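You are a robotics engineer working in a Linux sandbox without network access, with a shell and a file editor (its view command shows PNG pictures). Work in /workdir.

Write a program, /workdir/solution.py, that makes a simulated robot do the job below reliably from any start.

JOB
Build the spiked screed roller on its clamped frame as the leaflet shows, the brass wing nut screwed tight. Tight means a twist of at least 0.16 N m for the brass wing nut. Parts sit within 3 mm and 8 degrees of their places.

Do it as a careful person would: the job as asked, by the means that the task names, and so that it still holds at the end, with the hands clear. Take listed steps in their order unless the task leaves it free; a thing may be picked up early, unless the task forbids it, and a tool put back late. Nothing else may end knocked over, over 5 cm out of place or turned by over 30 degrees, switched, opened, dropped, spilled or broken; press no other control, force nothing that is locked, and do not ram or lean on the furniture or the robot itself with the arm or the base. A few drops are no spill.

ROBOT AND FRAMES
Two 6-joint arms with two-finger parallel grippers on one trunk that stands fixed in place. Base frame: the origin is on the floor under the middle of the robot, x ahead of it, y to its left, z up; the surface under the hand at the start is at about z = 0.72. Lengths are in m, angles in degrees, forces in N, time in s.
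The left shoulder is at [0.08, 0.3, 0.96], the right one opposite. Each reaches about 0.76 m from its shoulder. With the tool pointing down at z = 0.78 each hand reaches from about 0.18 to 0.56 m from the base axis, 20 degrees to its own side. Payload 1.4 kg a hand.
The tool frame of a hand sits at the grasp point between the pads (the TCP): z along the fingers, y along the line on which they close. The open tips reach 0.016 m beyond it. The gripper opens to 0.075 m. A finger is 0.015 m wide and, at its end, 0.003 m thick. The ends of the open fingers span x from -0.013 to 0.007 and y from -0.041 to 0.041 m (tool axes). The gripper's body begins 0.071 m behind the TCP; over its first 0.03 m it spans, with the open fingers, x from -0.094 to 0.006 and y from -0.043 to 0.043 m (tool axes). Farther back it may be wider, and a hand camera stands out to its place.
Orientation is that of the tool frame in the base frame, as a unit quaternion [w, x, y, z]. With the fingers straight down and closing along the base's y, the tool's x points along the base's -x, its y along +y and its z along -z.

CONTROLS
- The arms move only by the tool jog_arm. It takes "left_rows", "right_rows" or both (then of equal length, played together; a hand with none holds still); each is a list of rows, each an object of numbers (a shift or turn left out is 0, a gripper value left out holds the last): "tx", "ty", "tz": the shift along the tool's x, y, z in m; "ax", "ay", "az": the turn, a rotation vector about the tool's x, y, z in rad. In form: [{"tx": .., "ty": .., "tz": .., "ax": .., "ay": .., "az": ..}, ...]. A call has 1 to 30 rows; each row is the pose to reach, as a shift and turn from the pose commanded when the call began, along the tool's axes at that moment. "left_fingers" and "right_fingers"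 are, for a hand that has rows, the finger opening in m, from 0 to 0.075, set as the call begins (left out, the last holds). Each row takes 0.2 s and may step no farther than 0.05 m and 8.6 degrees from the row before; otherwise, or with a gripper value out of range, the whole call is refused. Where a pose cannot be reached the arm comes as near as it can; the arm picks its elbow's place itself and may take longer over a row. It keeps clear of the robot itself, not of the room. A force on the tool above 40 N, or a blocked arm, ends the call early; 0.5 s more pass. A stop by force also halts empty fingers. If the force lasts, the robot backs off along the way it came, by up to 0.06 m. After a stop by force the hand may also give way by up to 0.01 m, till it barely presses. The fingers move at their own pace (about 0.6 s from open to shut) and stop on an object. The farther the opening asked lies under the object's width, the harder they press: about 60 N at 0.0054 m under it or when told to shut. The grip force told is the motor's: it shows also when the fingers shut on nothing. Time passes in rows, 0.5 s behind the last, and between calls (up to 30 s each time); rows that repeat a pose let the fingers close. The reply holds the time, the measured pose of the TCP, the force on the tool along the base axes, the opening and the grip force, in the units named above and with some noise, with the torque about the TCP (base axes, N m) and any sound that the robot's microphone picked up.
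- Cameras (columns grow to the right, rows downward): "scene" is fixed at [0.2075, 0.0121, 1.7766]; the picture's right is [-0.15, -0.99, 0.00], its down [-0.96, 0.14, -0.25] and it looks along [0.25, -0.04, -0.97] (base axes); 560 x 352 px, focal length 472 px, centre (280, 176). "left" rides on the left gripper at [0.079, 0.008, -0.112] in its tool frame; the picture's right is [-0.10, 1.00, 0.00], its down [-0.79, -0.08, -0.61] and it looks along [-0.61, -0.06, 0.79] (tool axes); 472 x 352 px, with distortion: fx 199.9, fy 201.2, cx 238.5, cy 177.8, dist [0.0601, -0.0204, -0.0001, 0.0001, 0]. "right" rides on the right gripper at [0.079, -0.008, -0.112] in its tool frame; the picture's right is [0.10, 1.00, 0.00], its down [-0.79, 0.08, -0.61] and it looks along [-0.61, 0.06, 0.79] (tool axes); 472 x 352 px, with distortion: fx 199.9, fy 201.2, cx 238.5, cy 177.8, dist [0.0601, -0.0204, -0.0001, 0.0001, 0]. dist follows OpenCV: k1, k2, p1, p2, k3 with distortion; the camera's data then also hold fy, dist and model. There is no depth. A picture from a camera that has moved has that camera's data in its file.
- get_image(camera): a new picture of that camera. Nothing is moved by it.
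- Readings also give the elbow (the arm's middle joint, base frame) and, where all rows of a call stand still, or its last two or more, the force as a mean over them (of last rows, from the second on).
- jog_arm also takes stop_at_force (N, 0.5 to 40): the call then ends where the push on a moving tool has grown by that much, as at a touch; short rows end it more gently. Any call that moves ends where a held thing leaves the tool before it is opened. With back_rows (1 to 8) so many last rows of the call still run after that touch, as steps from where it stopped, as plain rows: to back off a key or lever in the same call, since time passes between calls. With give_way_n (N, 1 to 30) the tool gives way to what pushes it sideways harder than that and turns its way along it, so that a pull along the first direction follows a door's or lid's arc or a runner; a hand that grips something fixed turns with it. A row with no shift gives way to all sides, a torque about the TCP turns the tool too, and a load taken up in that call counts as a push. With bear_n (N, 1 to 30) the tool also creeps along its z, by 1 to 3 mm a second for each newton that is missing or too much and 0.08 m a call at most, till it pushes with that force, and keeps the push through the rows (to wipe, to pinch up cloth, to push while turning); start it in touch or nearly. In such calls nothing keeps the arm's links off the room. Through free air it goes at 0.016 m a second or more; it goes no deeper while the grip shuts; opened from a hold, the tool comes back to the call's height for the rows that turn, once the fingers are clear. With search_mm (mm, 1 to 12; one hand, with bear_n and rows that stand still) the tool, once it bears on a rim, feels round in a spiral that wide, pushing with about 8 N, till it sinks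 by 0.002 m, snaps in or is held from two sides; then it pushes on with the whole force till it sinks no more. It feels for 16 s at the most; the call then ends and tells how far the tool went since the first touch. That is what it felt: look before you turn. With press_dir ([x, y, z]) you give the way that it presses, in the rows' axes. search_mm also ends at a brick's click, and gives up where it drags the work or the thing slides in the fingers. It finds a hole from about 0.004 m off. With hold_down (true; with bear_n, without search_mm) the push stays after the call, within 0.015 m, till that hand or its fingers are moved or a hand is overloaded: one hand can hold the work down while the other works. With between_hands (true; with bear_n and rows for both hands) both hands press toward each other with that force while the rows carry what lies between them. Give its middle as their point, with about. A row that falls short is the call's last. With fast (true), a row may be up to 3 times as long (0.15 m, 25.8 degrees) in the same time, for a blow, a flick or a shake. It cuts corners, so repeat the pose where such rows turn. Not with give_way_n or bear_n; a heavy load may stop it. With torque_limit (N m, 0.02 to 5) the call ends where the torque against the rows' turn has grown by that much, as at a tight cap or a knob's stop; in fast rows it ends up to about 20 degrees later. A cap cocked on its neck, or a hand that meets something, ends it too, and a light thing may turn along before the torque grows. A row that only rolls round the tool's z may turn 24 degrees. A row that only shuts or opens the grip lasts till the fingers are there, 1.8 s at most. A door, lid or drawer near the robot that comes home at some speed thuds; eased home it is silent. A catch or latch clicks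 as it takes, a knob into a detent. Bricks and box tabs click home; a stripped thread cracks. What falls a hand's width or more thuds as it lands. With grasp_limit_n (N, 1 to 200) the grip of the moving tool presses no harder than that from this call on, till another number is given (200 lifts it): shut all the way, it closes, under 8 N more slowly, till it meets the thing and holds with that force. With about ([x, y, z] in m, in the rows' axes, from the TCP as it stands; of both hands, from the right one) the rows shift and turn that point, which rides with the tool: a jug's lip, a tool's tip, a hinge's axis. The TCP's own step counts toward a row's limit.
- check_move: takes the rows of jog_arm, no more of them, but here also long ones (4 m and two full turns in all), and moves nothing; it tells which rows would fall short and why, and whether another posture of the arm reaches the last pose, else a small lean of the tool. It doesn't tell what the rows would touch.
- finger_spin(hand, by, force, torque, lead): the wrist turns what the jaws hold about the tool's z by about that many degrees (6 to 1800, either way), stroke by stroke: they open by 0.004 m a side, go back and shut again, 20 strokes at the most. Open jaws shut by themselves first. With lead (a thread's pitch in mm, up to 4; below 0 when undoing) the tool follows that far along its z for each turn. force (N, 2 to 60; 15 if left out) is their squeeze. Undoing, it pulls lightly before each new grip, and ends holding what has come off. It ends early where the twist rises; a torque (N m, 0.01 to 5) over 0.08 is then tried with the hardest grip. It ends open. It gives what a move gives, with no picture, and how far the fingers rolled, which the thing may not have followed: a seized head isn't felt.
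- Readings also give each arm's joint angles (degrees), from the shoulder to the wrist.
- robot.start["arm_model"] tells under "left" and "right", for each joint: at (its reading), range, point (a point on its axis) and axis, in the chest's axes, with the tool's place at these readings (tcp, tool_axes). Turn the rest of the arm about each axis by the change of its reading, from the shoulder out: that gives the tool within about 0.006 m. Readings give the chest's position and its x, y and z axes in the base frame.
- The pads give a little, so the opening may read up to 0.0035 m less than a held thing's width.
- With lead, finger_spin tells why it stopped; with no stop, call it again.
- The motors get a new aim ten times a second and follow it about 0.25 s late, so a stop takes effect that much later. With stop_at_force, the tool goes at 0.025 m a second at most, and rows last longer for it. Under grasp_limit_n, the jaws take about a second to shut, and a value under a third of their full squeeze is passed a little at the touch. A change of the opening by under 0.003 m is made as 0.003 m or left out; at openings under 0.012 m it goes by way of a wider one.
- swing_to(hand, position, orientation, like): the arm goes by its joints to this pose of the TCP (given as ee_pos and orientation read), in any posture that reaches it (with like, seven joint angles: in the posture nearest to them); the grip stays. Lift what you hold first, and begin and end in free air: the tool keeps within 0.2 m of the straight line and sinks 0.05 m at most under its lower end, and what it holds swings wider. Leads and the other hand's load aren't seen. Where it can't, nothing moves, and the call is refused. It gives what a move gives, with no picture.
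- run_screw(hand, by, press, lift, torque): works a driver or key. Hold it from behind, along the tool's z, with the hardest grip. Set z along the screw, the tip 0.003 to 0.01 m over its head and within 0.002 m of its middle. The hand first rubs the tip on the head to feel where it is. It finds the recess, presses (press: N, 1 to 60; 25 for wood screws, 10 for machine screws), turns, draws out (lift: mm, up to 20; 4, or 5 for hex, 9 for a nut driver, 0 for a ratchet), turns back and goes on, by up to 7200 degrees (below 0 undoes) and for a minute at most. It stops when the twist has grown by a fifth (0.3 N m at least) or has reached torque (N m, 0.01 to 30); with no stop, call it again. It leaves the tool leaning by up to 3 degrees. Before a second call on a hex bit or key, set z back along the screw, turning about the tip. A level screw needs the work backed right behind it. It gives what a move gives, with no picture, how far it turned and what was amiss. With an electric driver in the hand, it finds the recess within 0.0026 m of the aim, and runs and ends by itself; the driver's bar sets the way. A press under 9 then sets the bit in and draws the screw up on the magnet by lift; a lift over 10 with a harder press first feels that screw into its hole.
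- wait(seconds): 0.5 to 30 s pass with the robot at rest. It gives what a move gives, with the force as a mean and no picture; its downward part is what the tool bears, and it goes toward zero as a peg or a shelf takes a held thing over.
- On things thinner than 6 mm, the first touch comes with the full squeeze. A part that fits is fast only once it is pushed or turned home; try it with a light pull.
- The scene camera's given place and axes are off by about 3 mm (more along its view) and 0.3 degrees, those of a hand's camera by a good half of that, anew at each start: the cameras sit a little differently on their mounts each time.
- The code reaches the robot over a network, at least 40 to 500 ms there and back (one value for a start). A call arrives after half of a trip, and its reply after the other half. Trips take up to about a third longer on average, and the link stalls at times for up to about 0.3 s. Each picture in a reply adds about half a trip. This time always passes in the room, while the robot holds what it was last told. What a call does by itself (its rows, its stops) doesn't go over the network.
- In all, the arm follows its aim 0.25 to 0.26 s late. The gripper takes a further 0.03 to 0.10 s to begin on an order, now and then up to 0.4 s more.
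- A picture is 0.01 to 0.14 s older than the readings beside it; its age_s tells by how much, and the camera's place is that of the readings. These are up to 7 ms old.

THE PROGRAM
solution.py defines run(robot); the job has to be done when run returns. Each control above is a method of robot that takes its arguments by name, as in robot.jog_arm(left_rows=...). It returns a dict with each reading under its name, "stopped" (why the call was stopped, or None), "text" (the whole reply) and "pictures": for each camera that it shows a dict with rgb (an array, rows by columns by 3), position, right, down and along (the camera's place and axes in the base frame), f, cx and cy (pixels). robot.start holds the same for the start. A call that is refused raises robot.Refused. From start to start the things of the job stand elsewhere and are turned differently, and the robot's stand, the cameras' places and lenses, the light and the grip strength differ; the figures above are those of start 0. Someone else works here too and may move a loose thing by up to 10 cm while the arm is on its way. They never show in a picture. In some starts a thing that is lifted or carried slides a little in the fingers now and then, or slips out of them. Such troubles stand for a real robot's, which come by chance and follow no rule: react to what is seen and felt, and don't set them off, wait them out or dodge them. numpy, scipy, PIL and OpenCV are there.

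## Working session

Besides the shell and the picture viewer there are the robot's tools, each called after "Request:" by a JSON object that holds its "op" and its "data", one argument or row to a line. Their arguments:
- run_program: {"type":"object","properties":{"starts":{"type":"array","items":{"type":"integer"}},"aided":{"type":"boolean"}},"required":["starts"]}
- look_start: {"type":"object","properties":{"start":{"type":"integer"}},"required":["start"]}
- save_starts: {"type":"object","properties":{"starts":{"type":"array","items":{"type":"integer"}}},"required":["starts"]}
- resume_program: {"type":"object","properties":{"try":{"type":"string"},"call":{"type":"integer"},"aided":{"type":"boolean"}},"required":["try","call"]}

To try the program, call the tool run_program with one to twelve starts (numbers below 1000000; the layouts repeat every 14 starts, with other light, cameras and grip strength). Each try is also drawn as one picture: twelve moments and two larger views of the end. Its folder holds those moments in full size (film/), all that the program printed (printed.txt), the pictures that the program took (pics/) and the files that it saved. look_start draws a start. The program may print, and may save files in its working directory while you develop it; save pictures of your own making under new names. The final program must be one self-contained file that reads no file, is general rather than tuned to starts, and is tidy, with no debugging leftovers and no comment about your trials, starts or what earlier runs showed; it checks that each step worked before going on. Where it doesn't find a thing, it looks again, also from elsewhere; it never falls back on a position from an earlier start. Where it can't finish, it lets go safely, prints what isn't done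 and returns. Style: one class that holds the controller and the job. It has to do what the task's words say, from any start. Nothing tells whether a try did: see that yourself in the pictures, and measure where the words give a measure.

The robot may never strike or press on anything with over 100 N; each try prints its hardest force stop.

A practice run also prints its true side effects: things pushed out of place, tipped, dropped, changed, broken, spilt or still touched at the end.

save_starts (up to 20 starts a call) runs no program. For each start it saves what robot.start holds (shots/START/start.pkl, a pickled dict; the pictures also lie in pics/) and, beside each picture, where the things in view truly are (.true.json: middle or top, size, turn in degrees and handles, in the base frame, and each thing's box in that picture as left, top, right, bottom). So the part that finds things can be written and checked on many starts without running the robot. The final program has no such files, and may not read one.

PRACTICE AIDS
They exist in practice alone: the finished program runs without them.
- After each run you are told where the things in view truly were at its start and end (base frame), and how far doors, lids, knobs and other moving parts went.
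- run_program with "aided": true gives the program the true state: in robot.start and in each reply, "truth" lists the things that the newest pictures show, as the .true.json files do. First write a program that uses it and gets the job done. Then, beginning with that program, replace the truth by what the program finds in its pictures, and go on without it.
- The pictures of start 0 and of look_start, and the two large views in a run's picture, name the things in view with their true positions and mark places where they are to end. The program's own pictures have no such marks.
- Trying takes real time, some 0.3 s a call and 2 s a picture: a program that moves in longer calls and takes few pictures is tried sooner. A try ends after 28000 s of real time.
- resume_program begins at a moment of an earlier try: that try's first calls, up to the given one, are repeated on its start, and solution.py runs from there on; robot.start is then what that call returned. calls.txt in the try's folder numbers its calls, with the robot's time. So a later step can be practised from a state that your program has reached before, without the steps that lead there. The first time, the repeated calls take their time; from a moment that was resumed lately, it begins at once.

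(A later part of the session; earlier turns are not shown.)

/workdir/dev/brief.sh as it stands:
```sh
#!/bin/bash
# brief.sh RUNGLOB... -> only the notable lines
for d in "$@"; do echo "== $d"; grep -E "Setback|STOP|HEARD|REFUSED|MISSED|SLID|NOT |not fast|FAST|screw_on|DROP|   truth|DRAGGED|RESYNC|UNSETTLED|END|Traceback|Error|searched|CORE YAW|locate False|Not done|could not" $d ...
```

Request:
{"op": "run_program", "data": {
  "starts": [320,315,309,310,311,312],
  "aided": true
}}

```text
start 320: the program ran to its end; ended at 1262 s after 782 calls; force stops 0; side effects: none; picture: runs/070_start320/film.png
truly, at the start (base frame, m): six-sided core middle [0.409, -0.333, 0.798], turned -142.0 degrees; spike ring middle [0.276, -0.126, 0.728], turned -67.0 degrees; spike ring middle [0.501, 0.037, 0.728], turned -25.0 degrees; spike ring middle [0.301, 0.01, 0.728], turned 7.0 degrees; spike ring middle [0.532, 0.138, 0.728], turned -85.0 degrees; spike ring middle [0.46, 0.207, 0.728], turned 7.0 degrees; spike ring middle [0.689, -0.011, 0.728], turned 147.0 degrees; spike ring middle [0.626, -0.156, 0.728], turned -40.0 degrees; spike ring middle [0.408, -0.021, 0.728], turned 17.0 degrees; end disc middle [0.356, -0.26, 0.726], turned -155.0 degrees; end disc middle [0.227, -0.209, 0.726], turned 45.0 degrees; steel collar middle [0.172, -0.146, 0.725], turned -42.0 degrees; brass wing nut middle [0.522, -0.294, 0.728], turned -92.0 degrees; peg block middle [0.409, -0.333, 0.74], turned -142.0 degrees; roller leaflet middle [0.62, -0.393, 0.853], turned -135.0 degrees; short walnut block middle [0.578, 0.235, 0.73], turned -136.0 degrees
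truly, at the end (base frame, m): spike ring middle [0.394, -0.112, 0.782], turned -119.0 degrees; spike ring middle [0.394, -0.112, 0.814], turned 1.0 degrees; spike ring middle [0.394, -0.112, 0.798], turned -59.0 degrees; spike ring middle [0.394, -0.112, 0.845], turned -59.0 degrees; spike ring middle [0.394, -0.112, 0.829], turned 1.0 degrees; spike ring middle [0.394, -0.112, 0.893], turned 121.0 degrees; spike ring middle [0.394, -0.112, 0.861], turned 1.0 degrees; spike ring middle [0.394, -0.112, 0.877], turned -59.0 degrees; end disc middle [0.395, -0.112, 0.768], turned -86.0 degrees; end disc middle [0.394, -0.112, 0.908], turned -24.0 degrees; steel collar middle [0.394, -0.112, 0.919], turned -128.0 degrees; brass wing nut middle [0.395, -0.112, 0.936], turned 142.0 degrees; walnut sample middle [0.161, -0.515, 0.728], turned -47.0 degrees; oak sample middle [0.207, -0.455, 0.728], turned -48.0 degrees; blue mailer left lid wing middle [0.076, -0.572, 0.721], turned to 0.0 degrees (shut 90.0, open 0.0); mailer leaflet middle [0.182, -0.818, 0.853], turned -135.0 degrees
truly, parts that move: blue mailer left lid wing turns from 90 (shut) to 0 (open) degrees: 0 at the start, 0 to 0 on the way, 0 at the end

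start 315: the program ran to its end; ended at 1027 s after 656 calls; force stops 0; side effects: none; picture: runs/070_start315/film.png
truly, at the start (base frame, m): six-sided core middle [0.512, -0.16, 0.798], turned -119.0 degrees; spike ring middle [0.388, -0.295, 0.728], turned -140.0 degrees; spike ring middle [0.341, 0.219, 0.728], turned 44.0 degrees; spike ring middle [0.509, 0.056, 0.728], turned -85.0 degrees; spike ring middle [0.337, 0.075, 0.728], turned 55.0 degrees; spike ring middle [0.347, -0.027, 0.728], turned 168.0 degrees; spike ring middle [0.446, 0.169, 0.728], turned 67.0 degrees; spike ring middle [0.63, 0.005, 0.728], turned 56.0 degrees; spike ring middle [0.707, 0.219, 0.728], turned -29.0 degrees; end disc middle [0.391, -0.126, 0.726], turned 90.0 degrees; end disc middle [0.63, -0.082, 0.726], turned -161.0 degrees; steel collar middle [0.597, -0.145, 0.725], turned -80.0 degrees; brass wing nut middle [0.433, -0.204, 0.728], turned 157.0 degrees; square walnut block middle [0.413, 0.342, 0.73], turned -91.0 degrees; short walnut block middle [0.343, 0.325, 0.73], turned -91.0 degrees; short walnut block middle [0.483, 0.325, 0.73], turned -89.0 degrees
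truly, at the end (base frame, m): six-sided core middle [0.458, -0.049, 0.838], turned -121.0 degrees; spike ring middle [0.458, -0.049, 0.845], turned -60.0 degrees; spike ring middle [0.458, -0.049, 0.829], turned 0.0 degrees; spike ring middle [0.458, -0.049, 0.861], turned -60.0 degrees; spike ring middle [0.458, -0.049, 0.798], turned 60.0 degrees; spike ring middle [0.458, -0.049, 0.782], turned 120.0 degrees; spike ring middle [0.458, -0.049, 0.814], turned 60.0 degrees; spike ring middle [0.458, -0.049, 0.893], turned 59.0 degrees; spike ring middle [0.458, -0.049, 0.877], turned -120.0 degrees; end disc middle [0.458, -0.05, 0.768], turned 169.0 degrees; end disc middle [0.457, -0.05, 0.908], turned -132.0 degrees; brass wing nut middle [0.458, -0.05, 0.936], turned 50.0 degrees; blue mailer left front ear middle [0.315, -0.593, 0.721], turned to -0.0 degrees (shut 90.0, open 0.0); long walnut block middle [0.343, 0.445, 0.73], turned -90.0 degrees; blue mailer left inner wall middle [0.396, -0.514, 0.721], turned to -0.0 degrees (shut 90.0, open 0.0); blue mailer left wall top middle [0.396, -0.547, 0.721], turned to -0.0 degrees (shut 90.0, open 0.0)
truly, parts that move: blue mailer left inner wall turns from 90 (shut) to 0 (open) degrees: -0 at the start, -0 to -0 on the way, -0 at the end; blue mailer left front ear turns from 90 (shut) to 0 (open) degrees: -0 at the start, -0 to -0 on the way, -0 at the end; blue mailer left wall top turns from 90 (shut) to 0 (open) degrees: -0 at the start, -0 to -0 on the way, -0 at the end

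start 309: the program ran to its end; ended at 1050 s after 675 calls; force stops 0; side effects: none; picture: runs/070_start309/film.png
truly, at the start (base frame, m): six-sided core middle [0.526, -0.189, 0.798], turned -88.0 degrees; spike ring middle [0.405, 0.155, 0.728], turned -117.0 degrees; spike ring middle [0.293, 0.177, 0.728], turned 63.0 degrees; spike ring middle [0.56, -0.032, 0.728], turned -152.0 degrees; spike ring middle [0.368, -0.032, 0.728], turned 18.0 degrees; spike ring middle [0.478, 0.058, 0.728], turned -106.0 degrees; spike ring middle [0.286, 0.062, 0.728], turned 154.0 degrees; spike ring middle [0.498, -0.273, 0.728], turned 73.0 degrees; spike ring middle [0.542, 0.157, 0.728], turned -94.0 degrees; end disc middle [0.338, -0.38, 0.726], turned 70.0 degrees; end disc middle [0.42, -0.287, 0.726], turned -127.0 degrees; steel collar middle [0.318, -0.147, 0.725], turned 157.0 degrees; brass wing nut middle [0.261, -0.163, 0.728], turned 22.0 degrees; square walnut block middle [0.363, 0.292, 0.73], turned -91.0 degrees; short walnut block middle [0.433, 0.275, 0.73], turned -89.0 degrees; long walnut block middle [0.363, 0.395, 0.73], turned -89.0 degrees
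truly, at the end (base frame, m): six-sided core middle [0.408, -0.101, 0.838], turned -61.0 degrees; spike ring middle [0.408, -0.101, 0.814], turned -120.0 degrees; spike ring middle [0.408, -0.1, 0.861], turned 0.0 degrees; spike ring middle [0.408, -0.1, 0.893], turned -121.0 degrees; spike ring middle [0.408, -0.1, 0.877], turned 119.0 degrees; spike ring middle [0.408, -0.101, 0.829], turned -60.0 degrees; spike ring middle [0.408, -0.101, 0.798], turned 120.0 degrees; spike ring middle [0.408, -0.101, 0.782], turned 60.0 degrees; spike ring middle [0.408, -0.1, 0.845], turned -120.0 degrees; end disc middle [0.408, -0.099, 0.768], turned 161.0 degrees; end disc middle [0.407, -0.1, 0.908], turned -37.0 degrees; steel collar middle [0.408, -0.1, 0.919], turned 144.0 degrees; brass wing nut middle [0.408, -0.1, 0.936], turned -130.0 degrees; blue mailer left front ear middle [0.265, -0.643, 0.721], turned to -0.0 degrees (shut 90.0, open 0.0); blue mailer left inner wall middle [0.346, -0.564, 0.721], turned to -0.0 degrees (shut 90.0, open 0.0); long walnut block middle [0.293, 0.395, 0.73], turned -90.0 degrees
truly, parts that move: blue mailer left inner wall turns from 90 (shut) to 0 (open) degrees: -0 at the start, -0 to -0 on the way, -0 at the end; blue mailer left front ear turns from 90 (shut) to 0 (open) degrees: -0 at the start, -0 to -0 on the way, -0 at the end; blue mailer left wall top turns from 90 (shut) to 0 (open) degrees: -0 at the start, -0 to -0 on the way, -0 at the end; blue mailer left outer wall turns from 90 (shut) to 0 (open) degrees: -0 at the start, -0 to -0 on the way, -0 at the end; blue mailer front wall turns from 90 (shut) to 0 (open) degrees: 0 at the start, 0 to 0 on the way, 0 at the end

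start 310: the program ran to its end; ended at 1065 s after 658 calls; force stops 0; side effects: none; picture: runs/070_start310/film.png
truly, at the start (base frame, m): six-sided core middle [0.591, 0.018, 0.798], turned -83.0 degrees; spike ring middle [0.398, 0.105, 0.728], turned 107.0 degrees; spike ring middle [0.326, 0.29, 0.728], turned -100.0 degrees; spike ring middle [0.442, -0.09, 0.728], turned 170.0 degrees; spike ring middle [0.434, 0.29, 0.728], turned 30.0 degrees; spike ring middle [0.402, -0.006, 0.728], turned -103.0 degrees; spike ring middle [0.573, 0.288, 0.728], turned 105.0 degrees; spike ring middle [0.34, 0.196, 0.728], turned -11.0 degrees; spike ring middle [0.552, 0.172, 0.728], turned -6.0 degrees; end disc middle [0.318, -0.013, 0.726], turned -99.0 degrees; end disc middle [0.53, -0.191, 0.726], turned -137.0 degrees; steel collar middle [0.521, -0.059, 0.725], turned -53.0 degrees; brass wing nut middle [0.356, -0.148, 0.728], turned -90.0 degrees; blue mailer left inner wall middle [0.396, -0.414, 0.721], turned to -0.0 degrees (shut 90.0, open 0.0); short walnut block middle [0.343, 0.425, 0.73], turned -91.0 degrees; square walnut block middle [0.413, 0.442, 0.73], turned -91.0 degrees
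truly, at the end (base frame, m): spike ring middle [0.458, 0.05, 0.861], turned 129.0 degrees; spike ring middle [0.458, 0.05, 0.829], turned -111.0 degrees; spike ring middle [0.458, 0.05, 0.782], turned -171.0 degrees; spike ring middle [0.458, 0.05, 0.845], turned -51.0 degrees; spike ring middle [0.458, 0.05, 0.798], turned -111.0 degrees; spike ring middle [0.458, 0.05, 0.893], turned 129.0 degrees; spike ring middle [0.458, 0.05, 0.814], turned -51.0 degrees; spike ring middle [0.458, 0.05, 0.877], turned 9.0 degrees; end disc middle [0.458, 0.05, 0.908], turned -89.0 degrees; end disc middle [0.458, 0.051, 0.768], turned -66.0 degrees; steel collar middle [0.458, 0.051, 0.919], turned -73.0 degrees; brass wing nut middle [0.458, 0.05, 0.936], turned 160.0 degrees; blue mailer left front ear middle [0.315, -0.493, 0.721], turned to -0.0 degrees (shut 90.0, open 0.0); long walnut block middle [0.343, 0.545, 0.73], turned -90.0 degrees; blue mailer front wall middle [0.314, -0.6, 0.721], turned to 0.0 degrees (shut 90.0, open 0.0); short walnut block middle [0.343, 0.425, 0.73], turned -91.0 degrees
truly, parts that move: blue mailer left inner wall turns from 90 (shut) to 0 (open) degrees: -0 at the start, -0 to -0 on the way, -0 at the end; blue mailer left wall top turns from 90 (shut) to 0 (open) degrees: -0 at the start, -0 to -0 on the way, -0 at the end; blue mailer left front ear turns from 90 (shut) to 0 (open) degrees: -0 at the start, -0 to -0 on the way, -0 at the end; blue mailer front wall turns from 90 (shut) to 0 (open) degrees: 0 at the start, 0 to 0 on the way, 0 at the end; blue mailer left outer wall turns from 90 (shut) to 0 (open) degrees: -0 at the start, -0 to -0 on the way, -0 at the end

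start 311: the program ran to its end; ended at 1823 s after 1042 calls; force stops 0; side effects: none; picture: runs/070_start311/film.png
truly, at the start (base frame, m): six-sided core middle [0.457, -0.191, 0.798], turned -79.0 degrees; spike ring middle [0.353, -0.025, 0.728], turned 80.0 degrees; spike ring middle [0.284, 0.075, 0.728], turned -8.0 degrees; spike ring middle [0.265, -0.279, 0.728], turned -53.0 degrees; spike ring middle [0.284, 0.163, 0.728], turned 71.0 degrees; spike ring middle [0.587, -0.148, 0.728], turned 120.0 degrees; spike ring middle [0.383, 0.116, 0.728], turned -62.0 degrees; spike ring middle [0.46, -0.02, 0.728], turned -45.0 degrees; spike ring middle [0.593, 0.069, 0.728], turned -57.0 degrees; end disc middle [0.25, -0.016, 0.726], turned 174.0 degrees; end disc middle [0.569, -0.236, 0.726], turned 0.0 degrees; steel collar middle [0.26, -0.2, 0.725], turned 140.0 degrees; brass wing nut middle [0.32, -0.18, 0.728], turned -111.0 degrees; square walnut block middle [0.363, 0.292, 0.73], turned -91.0 degrees; short walnut block middle [0.433, 0.275, 0.73], turned -89.0 degrees; long walnut block middle [0.363, 0.395, 0.73], turned -89.0 degrees
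truly, at the end (base frame, m): spike ring middle [0.408, -0.1, 0.861], turned 118.0 degrees; spike ring middle [0.407, -0.1, 0.782], turned -62.0 degrees; spike ring middle [0.408, -0.1, 0.845], turned -122.0 degrees; spike ring middle [0.407, -0.1, 0.829], turned -2.0 degrees; spike ring middle [0.408, -0.1, 0.877], turned 58.0 degrees; spike ring middle [0.407, -0.1, 0.798], turned -62.0 degrees; spike ring middle [0.408, -0.1, 0.893], turned -2.0 degrees; spike ring middle [0.407, -0.1, 0.814], turned -62.0 degrees; end disc middle [0.408, -0.1, 0.908], turned -158.0 degrees; end disc middle [0.408, -0.1, 0.768], turned -2.0 degrees; brass wing nut middle [0.408, -0.1, 0.936], turned -130.0 degrees; blue mailer left front ear middle [0.265, -0.643, 0.721], turned to -0.0 degrees (shut 90.0, open 0.0); long walnut block middle [0.293, 0.395, 0.73], turned -90.0 degrees; blue mailer left inner wall middle [0.346, -0.564, 0.721], turned to -0.0 degrees (shut 90.0, open 0.0); blue mailer left wall top middle [0.346, -0.597, 0.721], turned to -0.0 degrees (shut 90.0, open 0.0); blue mailer left outer wall middle [0.346, -0.631, 0.721], turned to -0.0 degrees (shut 90.0, open 0.0)
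truly, parts that move: blue mailer left inner wall turns from 90 (shut) to 0 (open) degrees: -0 at the start, -0 to -0 on the way, -0 at the end; blue mailer left front ear turns from 90 (shut) to 0 (open) degrees: -0 at the start, -0 to -0 on the way, -0 at the end; blue mailer front wall turns from 90 (shut) to 0 (open) degrees: 0 at the start, 0 to 0 on the way, 0 at the end; blue mailer left wall top turns from 90 (shut) to 0 (open) degrees: -0 at the start, -0 to -0 on the way, -0 at the end; blue mailer left outer wall turns from 90 (shut) to 0 (open) degrees: -0 at the start, -0 to -0 on the way, -0 at the end

start 312: the program ran to its end; ended at 1163 s after 642 calls; force stops 0; side effects: none; picture: runs/070_start312/film.png
truly, at the start (base frame, m): six-sided core middle [0.585, 0.01, 0.798], turned -70.0 degrees; spike ring middle [0.406, -0.075, 0.728], turned -130.0 degrees; spike ring middle [0.319, 0.319, 0.728], turned 162.0 degrees; spike ring middle [0.412, 0.384, 0.728], turned 77.0 degrees; spike ring middle [0.383, 0.145, 0.728], turned -25.0 degrees; spike ring middle [0.543, 0.266, 0.728], turned -99.0 degrees; spike ring middle [0.662, 0.286, 0.728], turned -123.0 degrees; spike ring middle [0.665, 0.14, 0.728], turned -107.0 degrees; spike ring middle [0.447, 0.264, 0.728], turned -75.0 degrees; end disc middle [0.399, 0.066, 0.726], turned 89.0 degrees; end disc middle [0.329, 0.052, 0.726], turned -108.0 degrees; steel collar middle [0.477, -0.055, 0.725], turned 78.0 degrees; brass wing nut middle [0.298, 0.144, 0.728], turned 163.0 degrees; blue mailer left inner wall middle [0.396, -0.364, 0.721], turned to -0.0 degrees (shut 90.0, open 0.0); blue mailer left wall top middle [0.396, -0.397, 0.721], turned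 to -0.0 degrees (shut 90.0, open 0.0); blue mailer left outer wall middle [0.396, -0.431, 0.721], turned to -0.0 degrees (shut 90.0, open 0.0)
truly, at the end (base frame, m): spike ring middle [0.458, 0.1, 0.829], turned -110.0 degrees; spike ring middle [0.458, 0.1, 0.861], turned -170.0 degrees; spike ring middle [0.458, 0.1, 0.877], turned 129.0 degrees; spike ring middle [0.458, 0.1, 0.782], turned -50.0 degrees; spike ring middle [0.458, 0.1, 0.814], turned -110.0 degrees; spike ring middle [0.458, 0.1, 0.845], turned -110.0 degrees; spike ring middle [0.458, 0.1, 0.893], turned -111.0 degrees; spike ring middle [0.458, 0.1, 0.798], turned -110.0 degrees; end disc middle [0.458, 0.1, 0.768], turned 38.0 degrees; end disc middle [0.458, 0.1, 0.908], turned -111.0 degrees; steel collar middle [0.458, 0.099, 0.919], turned 83.0 degrees; brass wing nut middle [0.458, 0.1, 0.936], turned -11.0 degrees; blue mailer front wall middle [0.314, -0.55, 0.721], turned to 0.0 degrees (shut 90.0, open 0.0); short walnut block middle [0.343, 0.475, 0.73], turned -91.0 degrees; long walnut block middle [0.343, 0.595, 0.73], turned -90.0 degrees; blue mailer left front ear middle [0.315, -0.443, 0.721], turned to -0.0 degrees (shut 90.0, open 0.0)
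truly, parts that move: blue mailer left inner wall turns from 90 (shut) to 0 (open) degrees: -0 at the start, -0 to -0 on the way, -0 at the end; blue mailer left wall top turns from 90 (shut) to 0 (open) degrees: -0 at the start, -0 to -0 on the way, -0 at the end; blue mailer left outer wall turns from 90 (shut) to 0 (open) degrees: -0 at the start, -0 to -0 on the way, -0 at the end; blue mailer front wall turns from 90 (shut) to 0 (open) degrees: 0 at the start, 0 to 0 on the way, 0 at the end; blue mailer left front ear turns from 90 (shut) to 0 (open) degrees: -0 at the start, -0 to -0 on the way, -0 at the end; blue mailer right front ear turns from 90 (shut) to 0 (open) degrees: -0 at the start, -0 to -0 on the way, -0 at the end
```

```bash
cd /workdir; cat src/*.py > solution.py; W=210 dev/brief.sh runs/070_*
```

```text
== runs/070_start309
[444 635s] UNSETTLED pick_up [ 0.1 -0.  -3.1] lead [0. 0. 0.] F [1.1, -0.1, 0.8] q [25.9, 68.0, 0.0, 54.4, 28.1, 55.0, -46.0] 
[547 769s] SLID ['0.33', '0.48'] change [ 3.2  0.5 -7.2] [-0.5 -3.8  0. ] vs truth [ 4.4 -2.3 -6.9] tilt 86/90 dyaw 4
[559 788s] locate False score 0.41/0.42 moved [ -1.2 -12.3   0. ] vs truth [ 2.4 -2.6  0.5] tilt 0/0 dyaw 2
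[603 844s] screw_on True raked to [ 2.   3.9 -3. ] then [-0.1 -0.3 -3. ] [960.2, 958.9, 960.4, 959.5] off 19 tilt 27 axle 0.26 at -1.8
  STOP 665 jog_arm stopped in row 15 (right hand): the torque grew by the amount asked; the commanded pose is now the measured one
[667 1042s] FAST idle 0.00 before 0.24 now 0.66 turned 0.2 w 0.0140 foot 0.9266
END built 13 tight True cpu 120
== runs/070_start310
[188 224s] SLID ['0.41', '0.61'] change [-0.9  1.1 -1.4] [-0.  -6.8 -0.1] vs truth [-4.3  0.6 -1.2] tilt 6/1 dyaw 2
[194 235s] NOT ON t-14.1,23.3 t-20.9,-8.9 to 0.9158 of 0.7747 in 2 calls
[200 240s] SLID ['0.42', '0.65'] change [-0.9  1.  -0.9] [-0.  -6.4 -0.2] vs truth [-4.   1.9 -0.9] tilt 1/8 dyaw 2
[589 864s] screw_on True raked to [-2.9  3.  -2.4] then [-5.   0.8 -2.9] [957.8, 956.9, 958.3, 957.7] off 13 tilt 39 axle 0.54 at -1.3
  STOP 648 jog_arm stopped in row 16 (left hand): the torque grew by the amount asked; the commanded pose is now the measured one
[650 1056s] FAST idle -0.01 before 0.17 now 0.68 turned 0.2 w 0.0141 foot 0.9261
END built 13 tight True cpu 109
== runs/070_start311
[229 349s] UNSETTLED sweep [-2.7 -1.3 -2.6] lead [-5.2 -2.7 -6.8] F [1.7, 1.5, 0.8] q [30.1, -7.1, 0.0, 141.9, -14.2, 89.4, 6.0] 
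[323 526s] UNSETTLED sweep [-2.7 -1.7 -2.5] lead [-4.  -2.3 -5.2] F [2.0, 1.2, 0.4] q [33.9, -6.6, 0.0, 140.7, -11.9, 100.2, 14.3] 
[355 580s] UNSETTLED sweep [-3.4 -1.3 -2.5] lead [-8.5 -2.3 -7.1] F [3.8, 0.5, 0.7] q [30.4, -3.2, 0.0, 131.0, 2.5, 90.7, 7.7] 
[419 683s] UNSETTLED sweep [-2.4 -2.3 -2.3] lead [-4.6 -0.8 -4.7] F [3.4, 2.0, 1.1] q [28.3, -6.9, 0.0, 141.4, -13.3, 85.3, 3.7] 
[506 812s] SLID ['0.42', '0.64'] change [ 4.2  0.2 -2.9] [ 0. 13.  0.] vs truth [ 3.8 -5.2 -2.8] tilt 13/1
Setback: the collar has slid in the fingers
[533 875s] SLID ['0.26', '0.61'] change [ 0.5 -0.  -2.4] [ 0.  12.5  0. ] vs truth [ 2.3 -5.6 -3.8] tilt 12/0
Setback: the collar has slid in the fingers
[564 942s] SLID ['0.42', '0.62'] change [ 1.5 -0.4 -1.8] [ 0. 12. -0.] vs truth [ 2.4 -5.9 -3.2] tilt 11/1
Setback: the collar has slid in the fingers
[591 1005s] SLID ['0.22', '0.57'] change [ 1.3  0.5 -2.4] [ 0.  11.1  0. ] vs truth [ 1.3 -4.3 -2.5] tilt 10/1
Setback: the collar has slid in the fingers
[619 1068s] SLID ['0.24', '0.59'] change [ 1.   0.4 -1.8] [-0. 12. -0.] vs truth [ 2.2 -5.2 -3.2] tilt 11/1
Setback: the collar has slid in the fingers
[646 1157s] SLID ['0.23', '0.58'] change [-0.3  0.3 -1.7] [ 0.  10.6 -0.1] vs truth [ 0.3 -6.6 -2.7] tilt 10/1
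Setback: the collar has slid in the fingers
[709 1299s] UNSETTLED set_down [-5.7 -1.7 -4.5] lead [-8.6 -2.7 -9.1] F [-6.2, -1.8, 23.0] q [10.1, 18.2, 0.0, 160.1, -32.5, 77.6, -11.2] 
[715 1308s] locate False score 0.44/0.63 moved [ 9.5 -3.4  4.2] vs truth [ 2.2  5.8 -0.1] tilt 120/120 dyaw 1
[742 1346s] locate False score 0.01/0.43 moved [82.6 22.3 -0. ] vs truth [ 38.4  16.3 -85. ] tilt 90/101 dyaw 11
  HEARD 743 thud
[746 1350s] locate False score 0.02/0.61 moved [-38.1 -10.8   0. ] vs truth [ 3.8  4.6 -0. ] tilt 90/90 dyaw -1
Setback: there is no clear way to park the right hand
[776 1372s] NOT SEATED nut [('0.05', array([ 1.1, -1.9,  0.1]))] [(0.908, 'disc'), (0.919, 'llar')]
[776 1372s] NOT SEATED nut [('0.18', array([ 0.5, -0.8, -0.9]))] [(0.908, 'disc'), (0.919, 'llar')]
[779 1375s] NOT SEATED nut [('0.06', array([ 1.3, -0.8, -1.8]))] [(0.908, 'disc'), (0.919, 'llar')]
[779 1375s] NOT SEATED nut [('0.09', array([-0.4,  0.2, -1.1]))] [(0.908, 'disc'), (0.919, 'llar')]
[782 1378s] NOT SEATED nut [('0.06', array([ 0. , -0.3,  6.6]))] [(0.908, 'disc'), (0.919, 'llar')]
[782 1378s] NOT SEATED nut [('0.14', array([-0. ,  1. , -0.9]))] [(0.908, 'disc'), (0.919, 'llar')]
[785 1380s] NOT SEATED nut [('0.19', array([ 0.2, -0.3, -7.2]))] [(0.908, 'disc'), (0.919, 'llar')]
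[785 1380s] NOT SEATED nut [('0.20', array([-0.3,  0.4, -0.7]))] [(0.908, 'disc'), (0.919, 'llar')]
[788 1382s] NOT SEATED nut [('0.22', array([-0.7,  2.2, -6. ]))] [(0.908, 'disc'), (0.919, 'llar')]
[788 1382s] NOT SEATED nut [('0.22', array([-0.6,  1.9,  0. ]))] [(0.908, 'disc'), (0.919, 'llar')]
[861 1457s] searched [('nut', [301.0, 53.0], '6.87')]
[923 1539s] locate False score 0.48/0.61 moved [ 3.9 -0.4  0. ] vs truth [-1.5  0.1  0.5] tilt 0/0 dyaw -0
[968 1603s] screw_on True raked to [ 2.3  0.3 -3.1] then [ 4.5 -1.4 -2.6] [962.4, 955.8, 957.3, 956.7] off 19 tilt 42 axle 0.29 at 0.4
  STOP 1032 jog_arm stopped in row 15 (right hand): the torque grew by the amount asked; the commanded pose is now the measured one
[1034 1812s] FAST idle -0.06 before 0.24 now 0.75 turned 0.3 w 0.0141 foot 0.9275
END built 13 tight True cpu 606
== runs/070_start312
[414 705s] DRAGGED ring press 2.5 az -50 [-17.8  69.5   0. ] tilt 50 slant -0.5 [[-2.3, 1.2, -6.9], [-20.2, 66.1, -4.2]] [0.0, 0.0]
[418 709s] locate False score 0.52/0.52 moved [  5.5 -10.6   0. ] vs truth [ 0.6 -1.5  0. ] tilt 0/0 dyaw 0
[573 946s] screw_on True raked to [ 1.4  0.5 -3.5] then [ 2.2 -0.3 -3.1] [955.2, 957.8, 959.1, 958.5] off 17 tilt 42 axle 0.36 at -0.1
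  STOP 632 jog_arm stopped in row 15 (left hand): the torque grew by the amount asked; the commanded pose is now the measured one
[634 1153s] FAST idle -0.02 before 0.21 now 0.65 turned 0.2 w 0.0141 foot 0.9260
END built 13 tight True cpu 124
== runs/070_start315
[463 654s] DRAGGED disc press 2.5 az 70 [ 13.9 -91.1   0. ] tilt 62 slant -0.6 [[-0.7, 0.2, -4.0], [12.4, -88.0, -3.5]] [0.0, 0.0]
[588 825s] screw_on True raked to [-1.3  2.4 -3.3] then [-1.5 -1.7 -3.5] [961.6, 959.2, 960.9, 960.0] off 18 tilt 34 axle 0.36 at 1.0
  STOP 646 jog_arm stopped in row 15 (right hand): the torque grew by the amount asked; the commanded pose is now the measured one
[648 1018s] FAST idle -0.02 before 0.20 now 0.75 turned 0.6 w 0.0139 foot 0.9261
END built 13 tight True cpu 111
== runs/070_start320
[194 231s] SLID ['0.27', '0.70'] change [ -5.    0.1 -14. ] [0.  3.3 0.2] vs truth [-6.7  1.9 -0.7] tilt 4/1 dyaw 0
[334 476s] UNSETTLED pick_up [-0.1  2.1  3.7] lead [ 1.3 -3.  -4.5] F [-2.0, -1.5, 0.5] q [48.1, 71.6, 0.0, 49.2, 19.0, 114.7, 28.0] 
  STOP SHORT 451 ["right hand out of reach, approached as far as the arm can: row 6 (row 6: the arm would meet the robot's body; short by 0.004 m and 0.0 degrees)"] ['add', 'fetch', 'pick_up', 'pick_up']
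[453 654s] MISSED close look 0.58 [-0.   0.1  0. ] widths [0.0517] lead [0. 0. 0.]
  STOP SHORT 460 ["right hand out of reach, approached as far as the arm can: row 3 (row 3: the arm would meet the robot's body; short by 0.005 m and 0.0 degrees)"] ['add', 'fetch', 'pick_up', 'pick_up']
[462 662s] MISSED close look 0.59 [-0.  -0.4 -0.3] widths [0.0517] lead [0. 0. 0.]
[501 745s] DRAGGED collar press 2.5 az 130 [57.4 11.6  0. ] tilt 50 slant 0.5 [[-1.2, 0.6, -0.5], [54.7, 12.0, -0.7]] [0.0, 0.0]
[505 749s] locate False score 0.41/0.41 moved [ 0.9 10.2  0. ] vs truth [2.5 5.1 0. ] tilt 0/0
[535 788s] NOT SEATED collar [('0.18', array([-0.9,  1.5, -1.1]))] [(0.908, 'disc'), (0.919, 'llar')]
[538 790s] NOT SEATED collar [('0.10', array([-1. ,  0.6, -1.4]))] [(0.908, 'disc'), (0.919, 'llar')]
[554 823s] DRAGGED nut press 0.5 az 46 [-90.   35.8   0. ] tilt 50 slant 0.0 [[-1.9, 0.4, -1.8], [-89.1, 33.5, -2.0]] [0.0109, 0.0479]
[558 826s] locate False score 0.48/0.48 moved [8.5 4.4 0. ] vs truth [-4.1  6.3  0.3] tilt 89/90 dyaw -1
[601 890s] locate False score 0.41/0.55 moved [-3.4  1.2  0. ] vs truth [-3.3  3.1  0.5] tilt 0/0 dyaw -0
[645 953s] screw_on True raked to [ 1.6  3.2 -3.9] then [-2.9  3.3 -3.5] [959.8, 958.5, 960.0, 959.7] off 13 tilt 43 axle 0.31 at -1.7
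[722 1123s] UNSETTLED tighten [ 0.4 -0.9  3.6] lead [-0.4 -0.6  1.6] F [-0.6, 1.0, -0.8] q [62.7, 57.0, 0.0, 33.7, 78.8, 139.4, 75.7] 
[761 1220s] UNSETTLED tighten [ 1.  -0.3  5.4] lead [-1.3 -1.9 -1.8] F [1.3, -1.0, 0.1] q [62.8, 56.8, 0.0, 35.1, 77.8, 139.6, 76.3] 
  STOP 772 jog_arm stopped in row 15 (left hand): the torque grew by the amount asked; the commanded pose is now the measured one
[774 1252s] FAST idle 0.00 before 0.15 now 0.57 turned 0.3 w 0.0139 foot 0.9259
END built 13 tight True cpu 186
```

```bash
cd /workdir; grep -v "rake \|NOT SEATED" runs/070_start311/dev.txt | cut -c1-200 | sed -n '1,8p;60,190p'
```

```text
[139 163s] checkpoint 0 cpu 39
frame [ 403.7 -102.5  720. ] score 0.37 [('ri', 5.11), ('ri', 5.03), ('ri', 4.64), ('ri', 4.36), ('ri', 4.16), ('ri', 3.65), ('ri', 3.64), ('ri', 2.83), ('co', 5.04), ('di', 3.11), ('di', 2.53), ('nu'
[142 194s] approach disc right fit yaw 30 tilt 45 cost 4.0 [ 564.3 -239.2  720. ]
[143 194s] locate True score 0.70/0.70 moved [3.4 1.2 0. ] vs truth [-2.3  0.8  0. ] tilt 0/0
[151 205s] picked close look 0.65 [ 0.  -0.7  1.2] widths [0.0387] lead [ 0.9  0.4 -2. ]
[154 208s] held ['0.73'] change [-0.   1.1  0.9] [0. 0. 0.] vs truth [-1.7  0.4  0.3] tilt 0/0
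[156 217s] sweep disc right [  2.2  -1.3 -10. ] yaw 30 off 0 tilt 45 axle 0.35 at 0.7
[163 231s] slid on *-21 t3.3,1.7 t3.6,-4.4 to 0.8303 of 0.8364 in 7 calls
[367 602s] SEATED ring [] [(0.838, 'core'), (0.846, 'ring')]
[367 602s] checkpoint 7 cpu 97
[369 610s] approach ring right fit yaw -40 tilt 40 cost 1.8 [349.4 -27.8 720. ]
[370 610s] locate True score 0.55/0.55 moved [1.9 0.1 0. ] vs truth [ 0.9 -4.3  0. ] tilt 0/0 dyaw 0
[379 621s] picked close look 0.50 [-0.   0.6  1.7] widths [0.0561] lead [ 0.5 -1.3 -1.6]
[383 625s] held ['0.53'] change [0.  1.3 2.2] [ 0.   0.  -0.2] vs truth [-2.8 -3.8  1.5] tilt 0/0 dyaw -0
[387 636s] sweep ring right [ 0.2 -1.  -8.4] yaw -2 off -32 tilt 40 axle 0.42 at -1.0
[393 649s] slid on *-16 t-0.4,4.5 t0.6,-1.6 to 0.8563 of 0.8540 in 6 calls
[398 654s] SEATED ring [] [(0.846, 'ring'), (0.862, 'ring')]
[398 654s] checkpoint 8 cpu 101
[400 659s] approach ring right fit yaw 90 tilt 45 cost 2.1 [ 582.  -151.5  720. ]
[401 659s] locate True score 0.45/0.45 moved [ 3.9 -0.7  0. ] vs truth [0.4 4.3 0. ] tilt 0/0 dyaw -1
[412 674s] picked close look 0.48 [0.  0.3 0.5] widths [0.0567] lead [-4.5  0.3 -3.8]
[416 679s] held ['0.60'] change [0.  1.2 1.4] [-0.  -0.  -1.7] vs truth [ 0.1 -0.9  0.4] tilt 0/1 dyaw -2
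[419 683s] UNSETTLED sweep [-2.4 -2.3 -2.3] lead [-4.6 -0.8 -4.7] F [3.4, 2.0, 1.1] q [28.3, -6.9, 0.0, 141.4, -13.3, 85.3, 3.7] 
[420 690s] sweep ring right [ 2.5  0.6 -3.7] yaw 31 off 1 tilt 45 axle 0.30 at -0.9
[425 701s] slid on *-11 t4.5,3.9 t4.3,-3.1 to 0.8711 of 0.8700 in 5 calls
[430 705s] SEATED ring [] [(0.862, 'ring'), (0.878, 'ring')]
[430 705s] checkpoint 9 cpu 103
[435 717s] approach ring left fit yaw -90 tilt 45 cost 2.2 [455.7 -23.4 720. ]
[436 717s] locate True score 0.43/0.43 moved [1.4 0.6 0. ] vs truth [ 4.8 -3.7  0. ] tilt 0/0 dyaw -1
[443 727s] picked close look 0.41 [-0.   0.4 -0.2] widths [0.0564] lead [ 0.1 -0.2 -2.2]
[447 732s] held ['0.36'] change [0.  0.4 0.3] [ 0.   0.  -0.3] vs truth [ 0.1 -4.2 -0.6] tilt 0/0 dyaw -1
[451 743s] sweep ring left [ -0.8  -1.2 -13.9] yaw -47 off 3 tilt 45 axle 0.40 at 1.9
[454 746s] slid on t0.9,2.1 t1.0,-6.0 to 0.8860 of 0.8860 in 3 calls
[459 750s] SEATED ring [] [(0.877, 'ring'), (0.893, 'ring')]
[459 750s] checkpoint 10 cpu 104
[462 756s] approach disc left fit yaw -80 tilt 35 cost 0.7 [246.5 -18.3 720. ]
[463 756s] locate True score 0.70/0.70 moved [1.  0.3 0. ] vs truth [ 2.7 -3.5  0. ] tilt 0/0
[474 770s] picked close look 0.73 [-0.  -0.2  0.2] widths [0.0375] lead [-1.3  2.4 -2. ]
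[478 774s] held ['0.69'] change [0.  1.2 0.6] [-0. -0.  0.] vs truth [ 0.3 -5.5 -0.6] tilt 0/1
[480 782s] sweep disc left [  0.5  -0.1 -15.8] yaw -53 off -3 tilt 35 axle 0.31 at 0.1
[484 787s] slid on t1.1,4.6 t1.1,-2.6 to 0.9022 of 0.9020 in 4 calls
[489 792s] SEATED disc [('0.44', array([-0.1, -0.1,  1.1]))] [(0.893, 'ring'), (0.908, 'disc')]
[489 792s] checkpoint 11 cpu 106
[492 797s] approach collar left fit yaw -70 tilt 45 cost 1.3 [ 254.4 -202.4  720. ]
[493 797s] locate True score 0.54/0.54 moved [-0.2  1.4  0. ] vs truth [ 0.1 -4.7  0. ] tilt 0/0
[502 808s] picked close look 0.61 [-0.   1.   0.2] widths [0.0156] lead [-1.2  0.8 -3.3]
[506 812s] SLID ['0.42', '0.64'] change [ 4.2  0.2 -2.9] [ 0. 13.  0.] vs truth [ 3.8 -5.2 -2.8] tilt 13/1
Setback: the collar has slid in the fingers
[506 812s] checkpoint 11 cpu 108
[518 858s] set down collar [383.5 -17.9 720. ] upright
[520 861s] approach collar left fit yaw -40 tilt 45 cost 0.3 [383.5 -17.9 720. ]
[521 861s] locate True score 0.55/0.55 moved [-1.5  0.5  0. ] vs truth [-0.1 -3.4  0. ] tilt 0/0
[529 871s] picked close look 0.60 [-0.   0.3  0.2] widths [0.0168] lead [-1.7  2.7 -6.6]
[533 875s] SLID ['0.26', '0.61'] change [ 0.5 -0.  -2.4] [ 0.  12.5  0. ] vs truth [ 2.3 -5.6 -3.8] tilt 12/0
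Setback: the collar has slid in the fingers
[533 875s] checkpoint 11 cpu 141
[545 921s] set down collar [435.7   1.  720. ] upright
[547 924s] approach collar left fit yaw -70 tilt 45 cost 0.2 [435.7   1.  720. ]
[548 924s] locate True score 0.53/0.53 moved [-0.1  1.   0. ] vs truth [ 2.5 -3.4  0. ] tilt 0/0
[559 937s] picked close look 0.48 [ 0.  -0.7  0.1] widths [0.0168] lead [-5.   3.6 -6.8]
[564 942s] SLID ['0.42', '0.62'] change [ 1.5 -0.4 -1.8] [ 0. 12. -0.] vs truth [ 2.4 -5.9 -3.2] tilt 11/1
Setback: the collar has slid in the fingers
[564 942s] checkpoint 11 cpu 173
[575 986s] set down collar [399.2 -16.9 720. ] upright
[577 989s] approach collar left fit yaw -100 tilt 45 cost 0.4 [399.2 -16.9 720. ]
[578 989s] locate True score 0.56/0.56 moved [-2.1  3.3  0. ] vs truth [ 2.7 -1.7  0. ] tilt 0/0
[587 1001s] picked close look 0.59 [-0.  -0.8  0.8] widths [0.0165] lead [ -5.    5.2 -10.1]
[591 1005s] SLID ['0.22', '0.57'] change [ 1.3  0.5 -2.4] [ 0.  11.1  0. ] vs truth [ 1.3 -4.3 -2.5] tilt 10/1
Setback: the collar has slid in the fingers
[591 1005s] checkpoint 11 cpu 203
[601 1048s] set down collar [331.4 -70.5 720. ] upright
[603 1050s] approach collar left fit yaw -40 tilt 45 cost 0.2 [331.4 -70.5 720. ]
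[604 1050s] locate True score 0.53/0.53 moved [2.2 2.5 0. ] vs truth [-0.5 -3.1  0. ] tilt 0/0
[615 1064s] picked close look 0.56 [-0.  -0.4  0.2] widths [0.0156] lead [-3.8  3.7 -6.5]
[619 1068s] SLID ['0.24', '0.59'] change [ 1.   0.4 -1.8] [-0. 12. -0.] vs truth [ 2.2 -5.2 -3.2] tilt 11/1
Setback: the collar has slid in the fingers
[619 1068s] checkpoint 11 cpu 234
[631 1110s] set down collar [401.6  -0.3 720. ] upright
[633 1142s] approach collar left fit yaw -70 tilt 45 cost 0.3 [401.6  -0.3 720. ]
[634 1142s] locate True score 0.52/0.53 moved [-0.1  0.3  0. ] vs truth [ 2.2 -3.   0. ] tilt 0/0
[641 1152s] picked close look 0.61 [ 0.  -1.2  0.4] widths [0.0156] lead [-2.4  3.2 -4.8]
[646 1157s] SLID ['0.23', '0.58'] change [-0.3  0.3 -1.7] [ 0.  10.6 -0.1] vs truth [ 0.3 -6.6 -2.7] tilt 10/1
Setback: the collar has slid in the fingers
[646 1157s] checkpoint 11 cpu 408
[657 1198s] set down collar [332.2 -34.5 720. ] upright
[659 1230s] approach collar left fit yaw -40 tilt 35 cost 0.2 [332.2 -34.5 720. ]
[660 1230s] locate True score 0.49/0.49 moved [2.4 0.8 0. ] vs truth [-0.4 -4.8  0. ] tilt 0/0
[671 1244s] picked close look 0.59 [0.  1.9 0. ] widths [0.0159] lead [-4.3  2.3 -5. ]
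[675 1248s] held ['0.72'] change [0.  1.3 0.6] [-0.  0.  0.] vs truth [ 1.4 -4.  -0.2] tilt 1/1
[679 1258s] sweep collar left [  1.3   0.  -13.3] yaw -48 off 1 tilt 35 axle 0.54 at 1.6
[683 1262s] slid on t2.0,3.1 t2.0,-4.2 to 0.9140 of 0.9140 in 4 calls
[688 1267s] SEATED collar [('0.47', array([ 1.3,  1. , -0.3]))] [(0.908, 'disc'), (0.919, 'llar')]
[688 1267s] checkpoint 12 cpu 580
[693 1278s] approach nut right shift yaw 63 tilt 30 cost 13.6 [ 324.9 -185.6  728. ]
[694 1278s] locate True score 0.60/0.61 moved [3.  0.4 0. ] vs truth [-0.9  3.9  0. ] tilt 90/90 dyaw 1
[703 1291s] picked close look 0.59 [-0.  -1.6  0.9] widths [0.012] lead [ 0.  -0.2 -0.4]
[709 1299s] UNSETTLED set_down [-5.7 -1.7 -4.5] lead [-8.6 -2.7 -9.1] F [-6.2, -1.8, 23.0] q [10.1, 18.2, 0.0, 160.1, -32.5, 77.6, -11.2] 
[711 1302s] set down nut [ 327.2 -235.   728. ] lying
[714 1308s] approach nut right raise yaw -233 tilt -10 cost 0.7 [ 327.2 -235.   728. ]
[715 1308s] locate False score 0.44/0.63 moved [ 9.5 -3.4  4.2] vs truth [ 2.2  5.8 -0.1] tilt 120/120 dyaw 1
[718 1313s] approach nut right shift yaw 60 tilt 10 cost 12.5 [ 324.2 -225.4  732.2]
[719 1313s] locate True score 0.62/0.62 moved [ 1.3 -1.3  0. ] vs truth [-3.1  3.  -0.1] tilt 120/120 dyaw 0
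[729 1326s] picked close look 0.63 [0.5 0.  0. ] widths [0.012] lead [-1.1 -0.6 -0.2]
[738 1340s] set down nut [339.9  28.9 728. ] lying
[741 1346s] approach nut right raise yaw -219 tilt -10 cost 0.6 [339.9  28.9 728. ]
[742 1346s] locate False score 0.01/0.43 moved [82.6 22.3 -0. ] vs truth [ 38.4  16.3 -85. ] tilt 90/101 dyaw 11
  HEARD 743 thud
[745 1350s] approach nut right shift yaw -212 tilt 30 cost 12.4 [261.7  63.6 728. ]
[746 1350s] locate False score 0.02/0.61 moved [-38.1 -10.8   0. ] vs truth [ 3.8  4.6 -0. ] tilt 90/90 dyaw -1
  CHECK 748 right hand would fall short: row 27 (row 27: joint 4 at its end (1 is at the shoulder); short by 0.05 m and 299.0 degrees; another posture of the arm reaches the last pose)
  CHECK 749 right hand would fall short: row 26 (row 26: joint 4 at its end (1 is at the shoulder); short by 0.026 m and 313.0 degrees; another posture of the arm reaches the last pose)
  CHECK 750 right hand would fall short: row 24 (row 24: joint 4 at its end (1 is at the shoulder); short by 0.027 m and 313.0 degrees; another posture of the arm reaches the last pose)
  CHECK 751 right hand would fall short: row 24 (row 24: joint 4 at its end (1 is at the shoulder); short by 0.049 m and 293.0 degrees; another posture of the arm reaches the last pose)
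  CHECK 753 right hand would fall short: row 25 (row 25: joint 4 at its end (1 is at the shoulder); short by 0.025 m and 289.0 degrees; another posture of the arm reaches the last pose)
  CHECK 754 right hand would fall short: row 24 (row 24: joint 4 at its end (1 is at the shoulder); short by 0.048 m and 282.0 degrees; another posture of the arm reaches the last pose)
  CHECK 755 right hand would fall short: row 26 (row 26: joint 4 at its end (1 is at the shoulder); short by 0.026 m and 304.0 degrees; another posture of the arm reaches the last pose)
  CHECK 756 right hand would fall short: row 26 (row 26: joint 4 at its end (1 is at the shoulder); short by 0.026 m and 302.0 degrees; another posture of the arm reaches the last pose)
  CHECK 758 right hand would fall short: row 26 (row 26: joint 4 at its end (1 is at the shoulder); short by 0.026 m and 295.0 degrees; another posture of the arm reaches the last pose)
  CHECK 759 right hand would fall short: row 26 (row 26: joint 4 at its end (1 is at the shoulder); short by 0.025 m and 306.0 degrees; another posture of the arm reaches the last pose)
  CHECK 760 right hand would fall short: row 26 (row 26: joint 4 at its end (1 is at the shoulder); short by 0.027 m and 304.0 degrees; another posture of the arm reaches the last pose)
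  CHECK 761 right hand would fall short: row 25 (row 25: joint 4 at its end (1 is at the shoulder); short by 0.026 m and 323.0 degrees; another posture of the arm reaches the last pose)
  CHECK 763 right hand would fall short: row 26 (row 26: joint 4 at its end (1 is at the shoulder); short by 0.026 m and 309.0 degrees; another posture of the arm reaches the last pose)
  CHECK 764 right hand would fall short: row 26 (row 26: joint 4 at its end (1 is at the shoulder); short by 0.026 m and 308.0 degrees; another posture of the arm reaches the last pose)
  CHECK 765 right hand would fall short: row 25 (row 25: joint 4 at its end (1 is at the shoulder); short by 0.026 m and 325.0 degrees; another posture of the arm reaches the last pose)
  CHECK 766 right hand would fall short: row 25 (row 25: joint 4 at its end (1 is at the shoulder); short by 0.026 m and 324.0 degrees; another posture of the arm reaches the last pose)
  CHECK 768 right hand would fall short: row 26 (row 26: joint 4 at its end (1 is at the shoulder); short by 0.025 m and 311.0 degrees; another posture of the arm reaches the last pose)
  CHECK 769 right hand would fall short: row 26 (row 26: joint 4 at its end (1 is at the shoulder); short by 0.026 m and 310.0 degrees; another posture of the arm reaches the last pose)
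  CHECK 770 right hand would fall short: row 25 (row 25: joint 4 at its end (1 is at the shoulder); short by 0.025 m and 327.0 degrees; another posture of the arm reaches the last pose)
  CHECK 771 right hand would fall short: row 25 (row 25: joint 4 at its end (1 is at the shoulder); short by 0.026 m and 326.0 degrees; another posture of the arm reaches the last pose)
Setback: there is no clear way to park the right hand
[772 1367s] checkpoint 12 cpu 591
[861 1457s] searched [('nut', [301.0, 53.0], '6.87')]
  CHECK 863 left hand would fall short: row 26, 27, 28, 29, 30 (row 26: joint 6 at its end (1 is at the shoulder); short by 0.007 m and 173.0 degrees; another posture of the arm reaches the last pose)
  CHECK 864 left hand would fall short: row 26, 27, 28, 29, 30 (row 26: joint 6 at its end (1 is at the shoulder); short by 0.008 m and 173.0 degrees; another posture of the arm reaches the last pose)
  CHECK 865 left hand would fall short: row 26, 27, 28, 29, 30 (row 26: joint 6 at its end (1 is at the shoulder); short by 0.008 m and 173.0 degrees; another posture of the arm reaches the last pose)
  CHECK 866 left hand would fall short: row 26, 27, 28, 29, 30 (row 26: joint 6 at its end (1 is at the shoulder); short by 0.007 m and 173.0 degrees; another posture of the arm reaches the last pose)
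  CHECK 867 left hand would fall short: row 26, 27, 28, 29, 30 (row 26: joint 6 at its end (1 is at the shoulder); short by 0.007 m and 173.0 degrees; another posture of the arm reaches the last pose)
  CHECK 868 left hand would fall short: row 26, 27, 28, 29, 30 (row 26: joint 6 at its end (1 is at the shoulder); short by 0.008 m and 173.0 degrees; another posture of the arm reaches the last pose)
  CHECK 869 left hand would fall short: row 26, 27, 28, 29, 30 (row 26: joint 6 at its end (1 is at the shoulder); short by 0.008 m and 173.0 degrees; another posture of the arm reaches the last pose)
```

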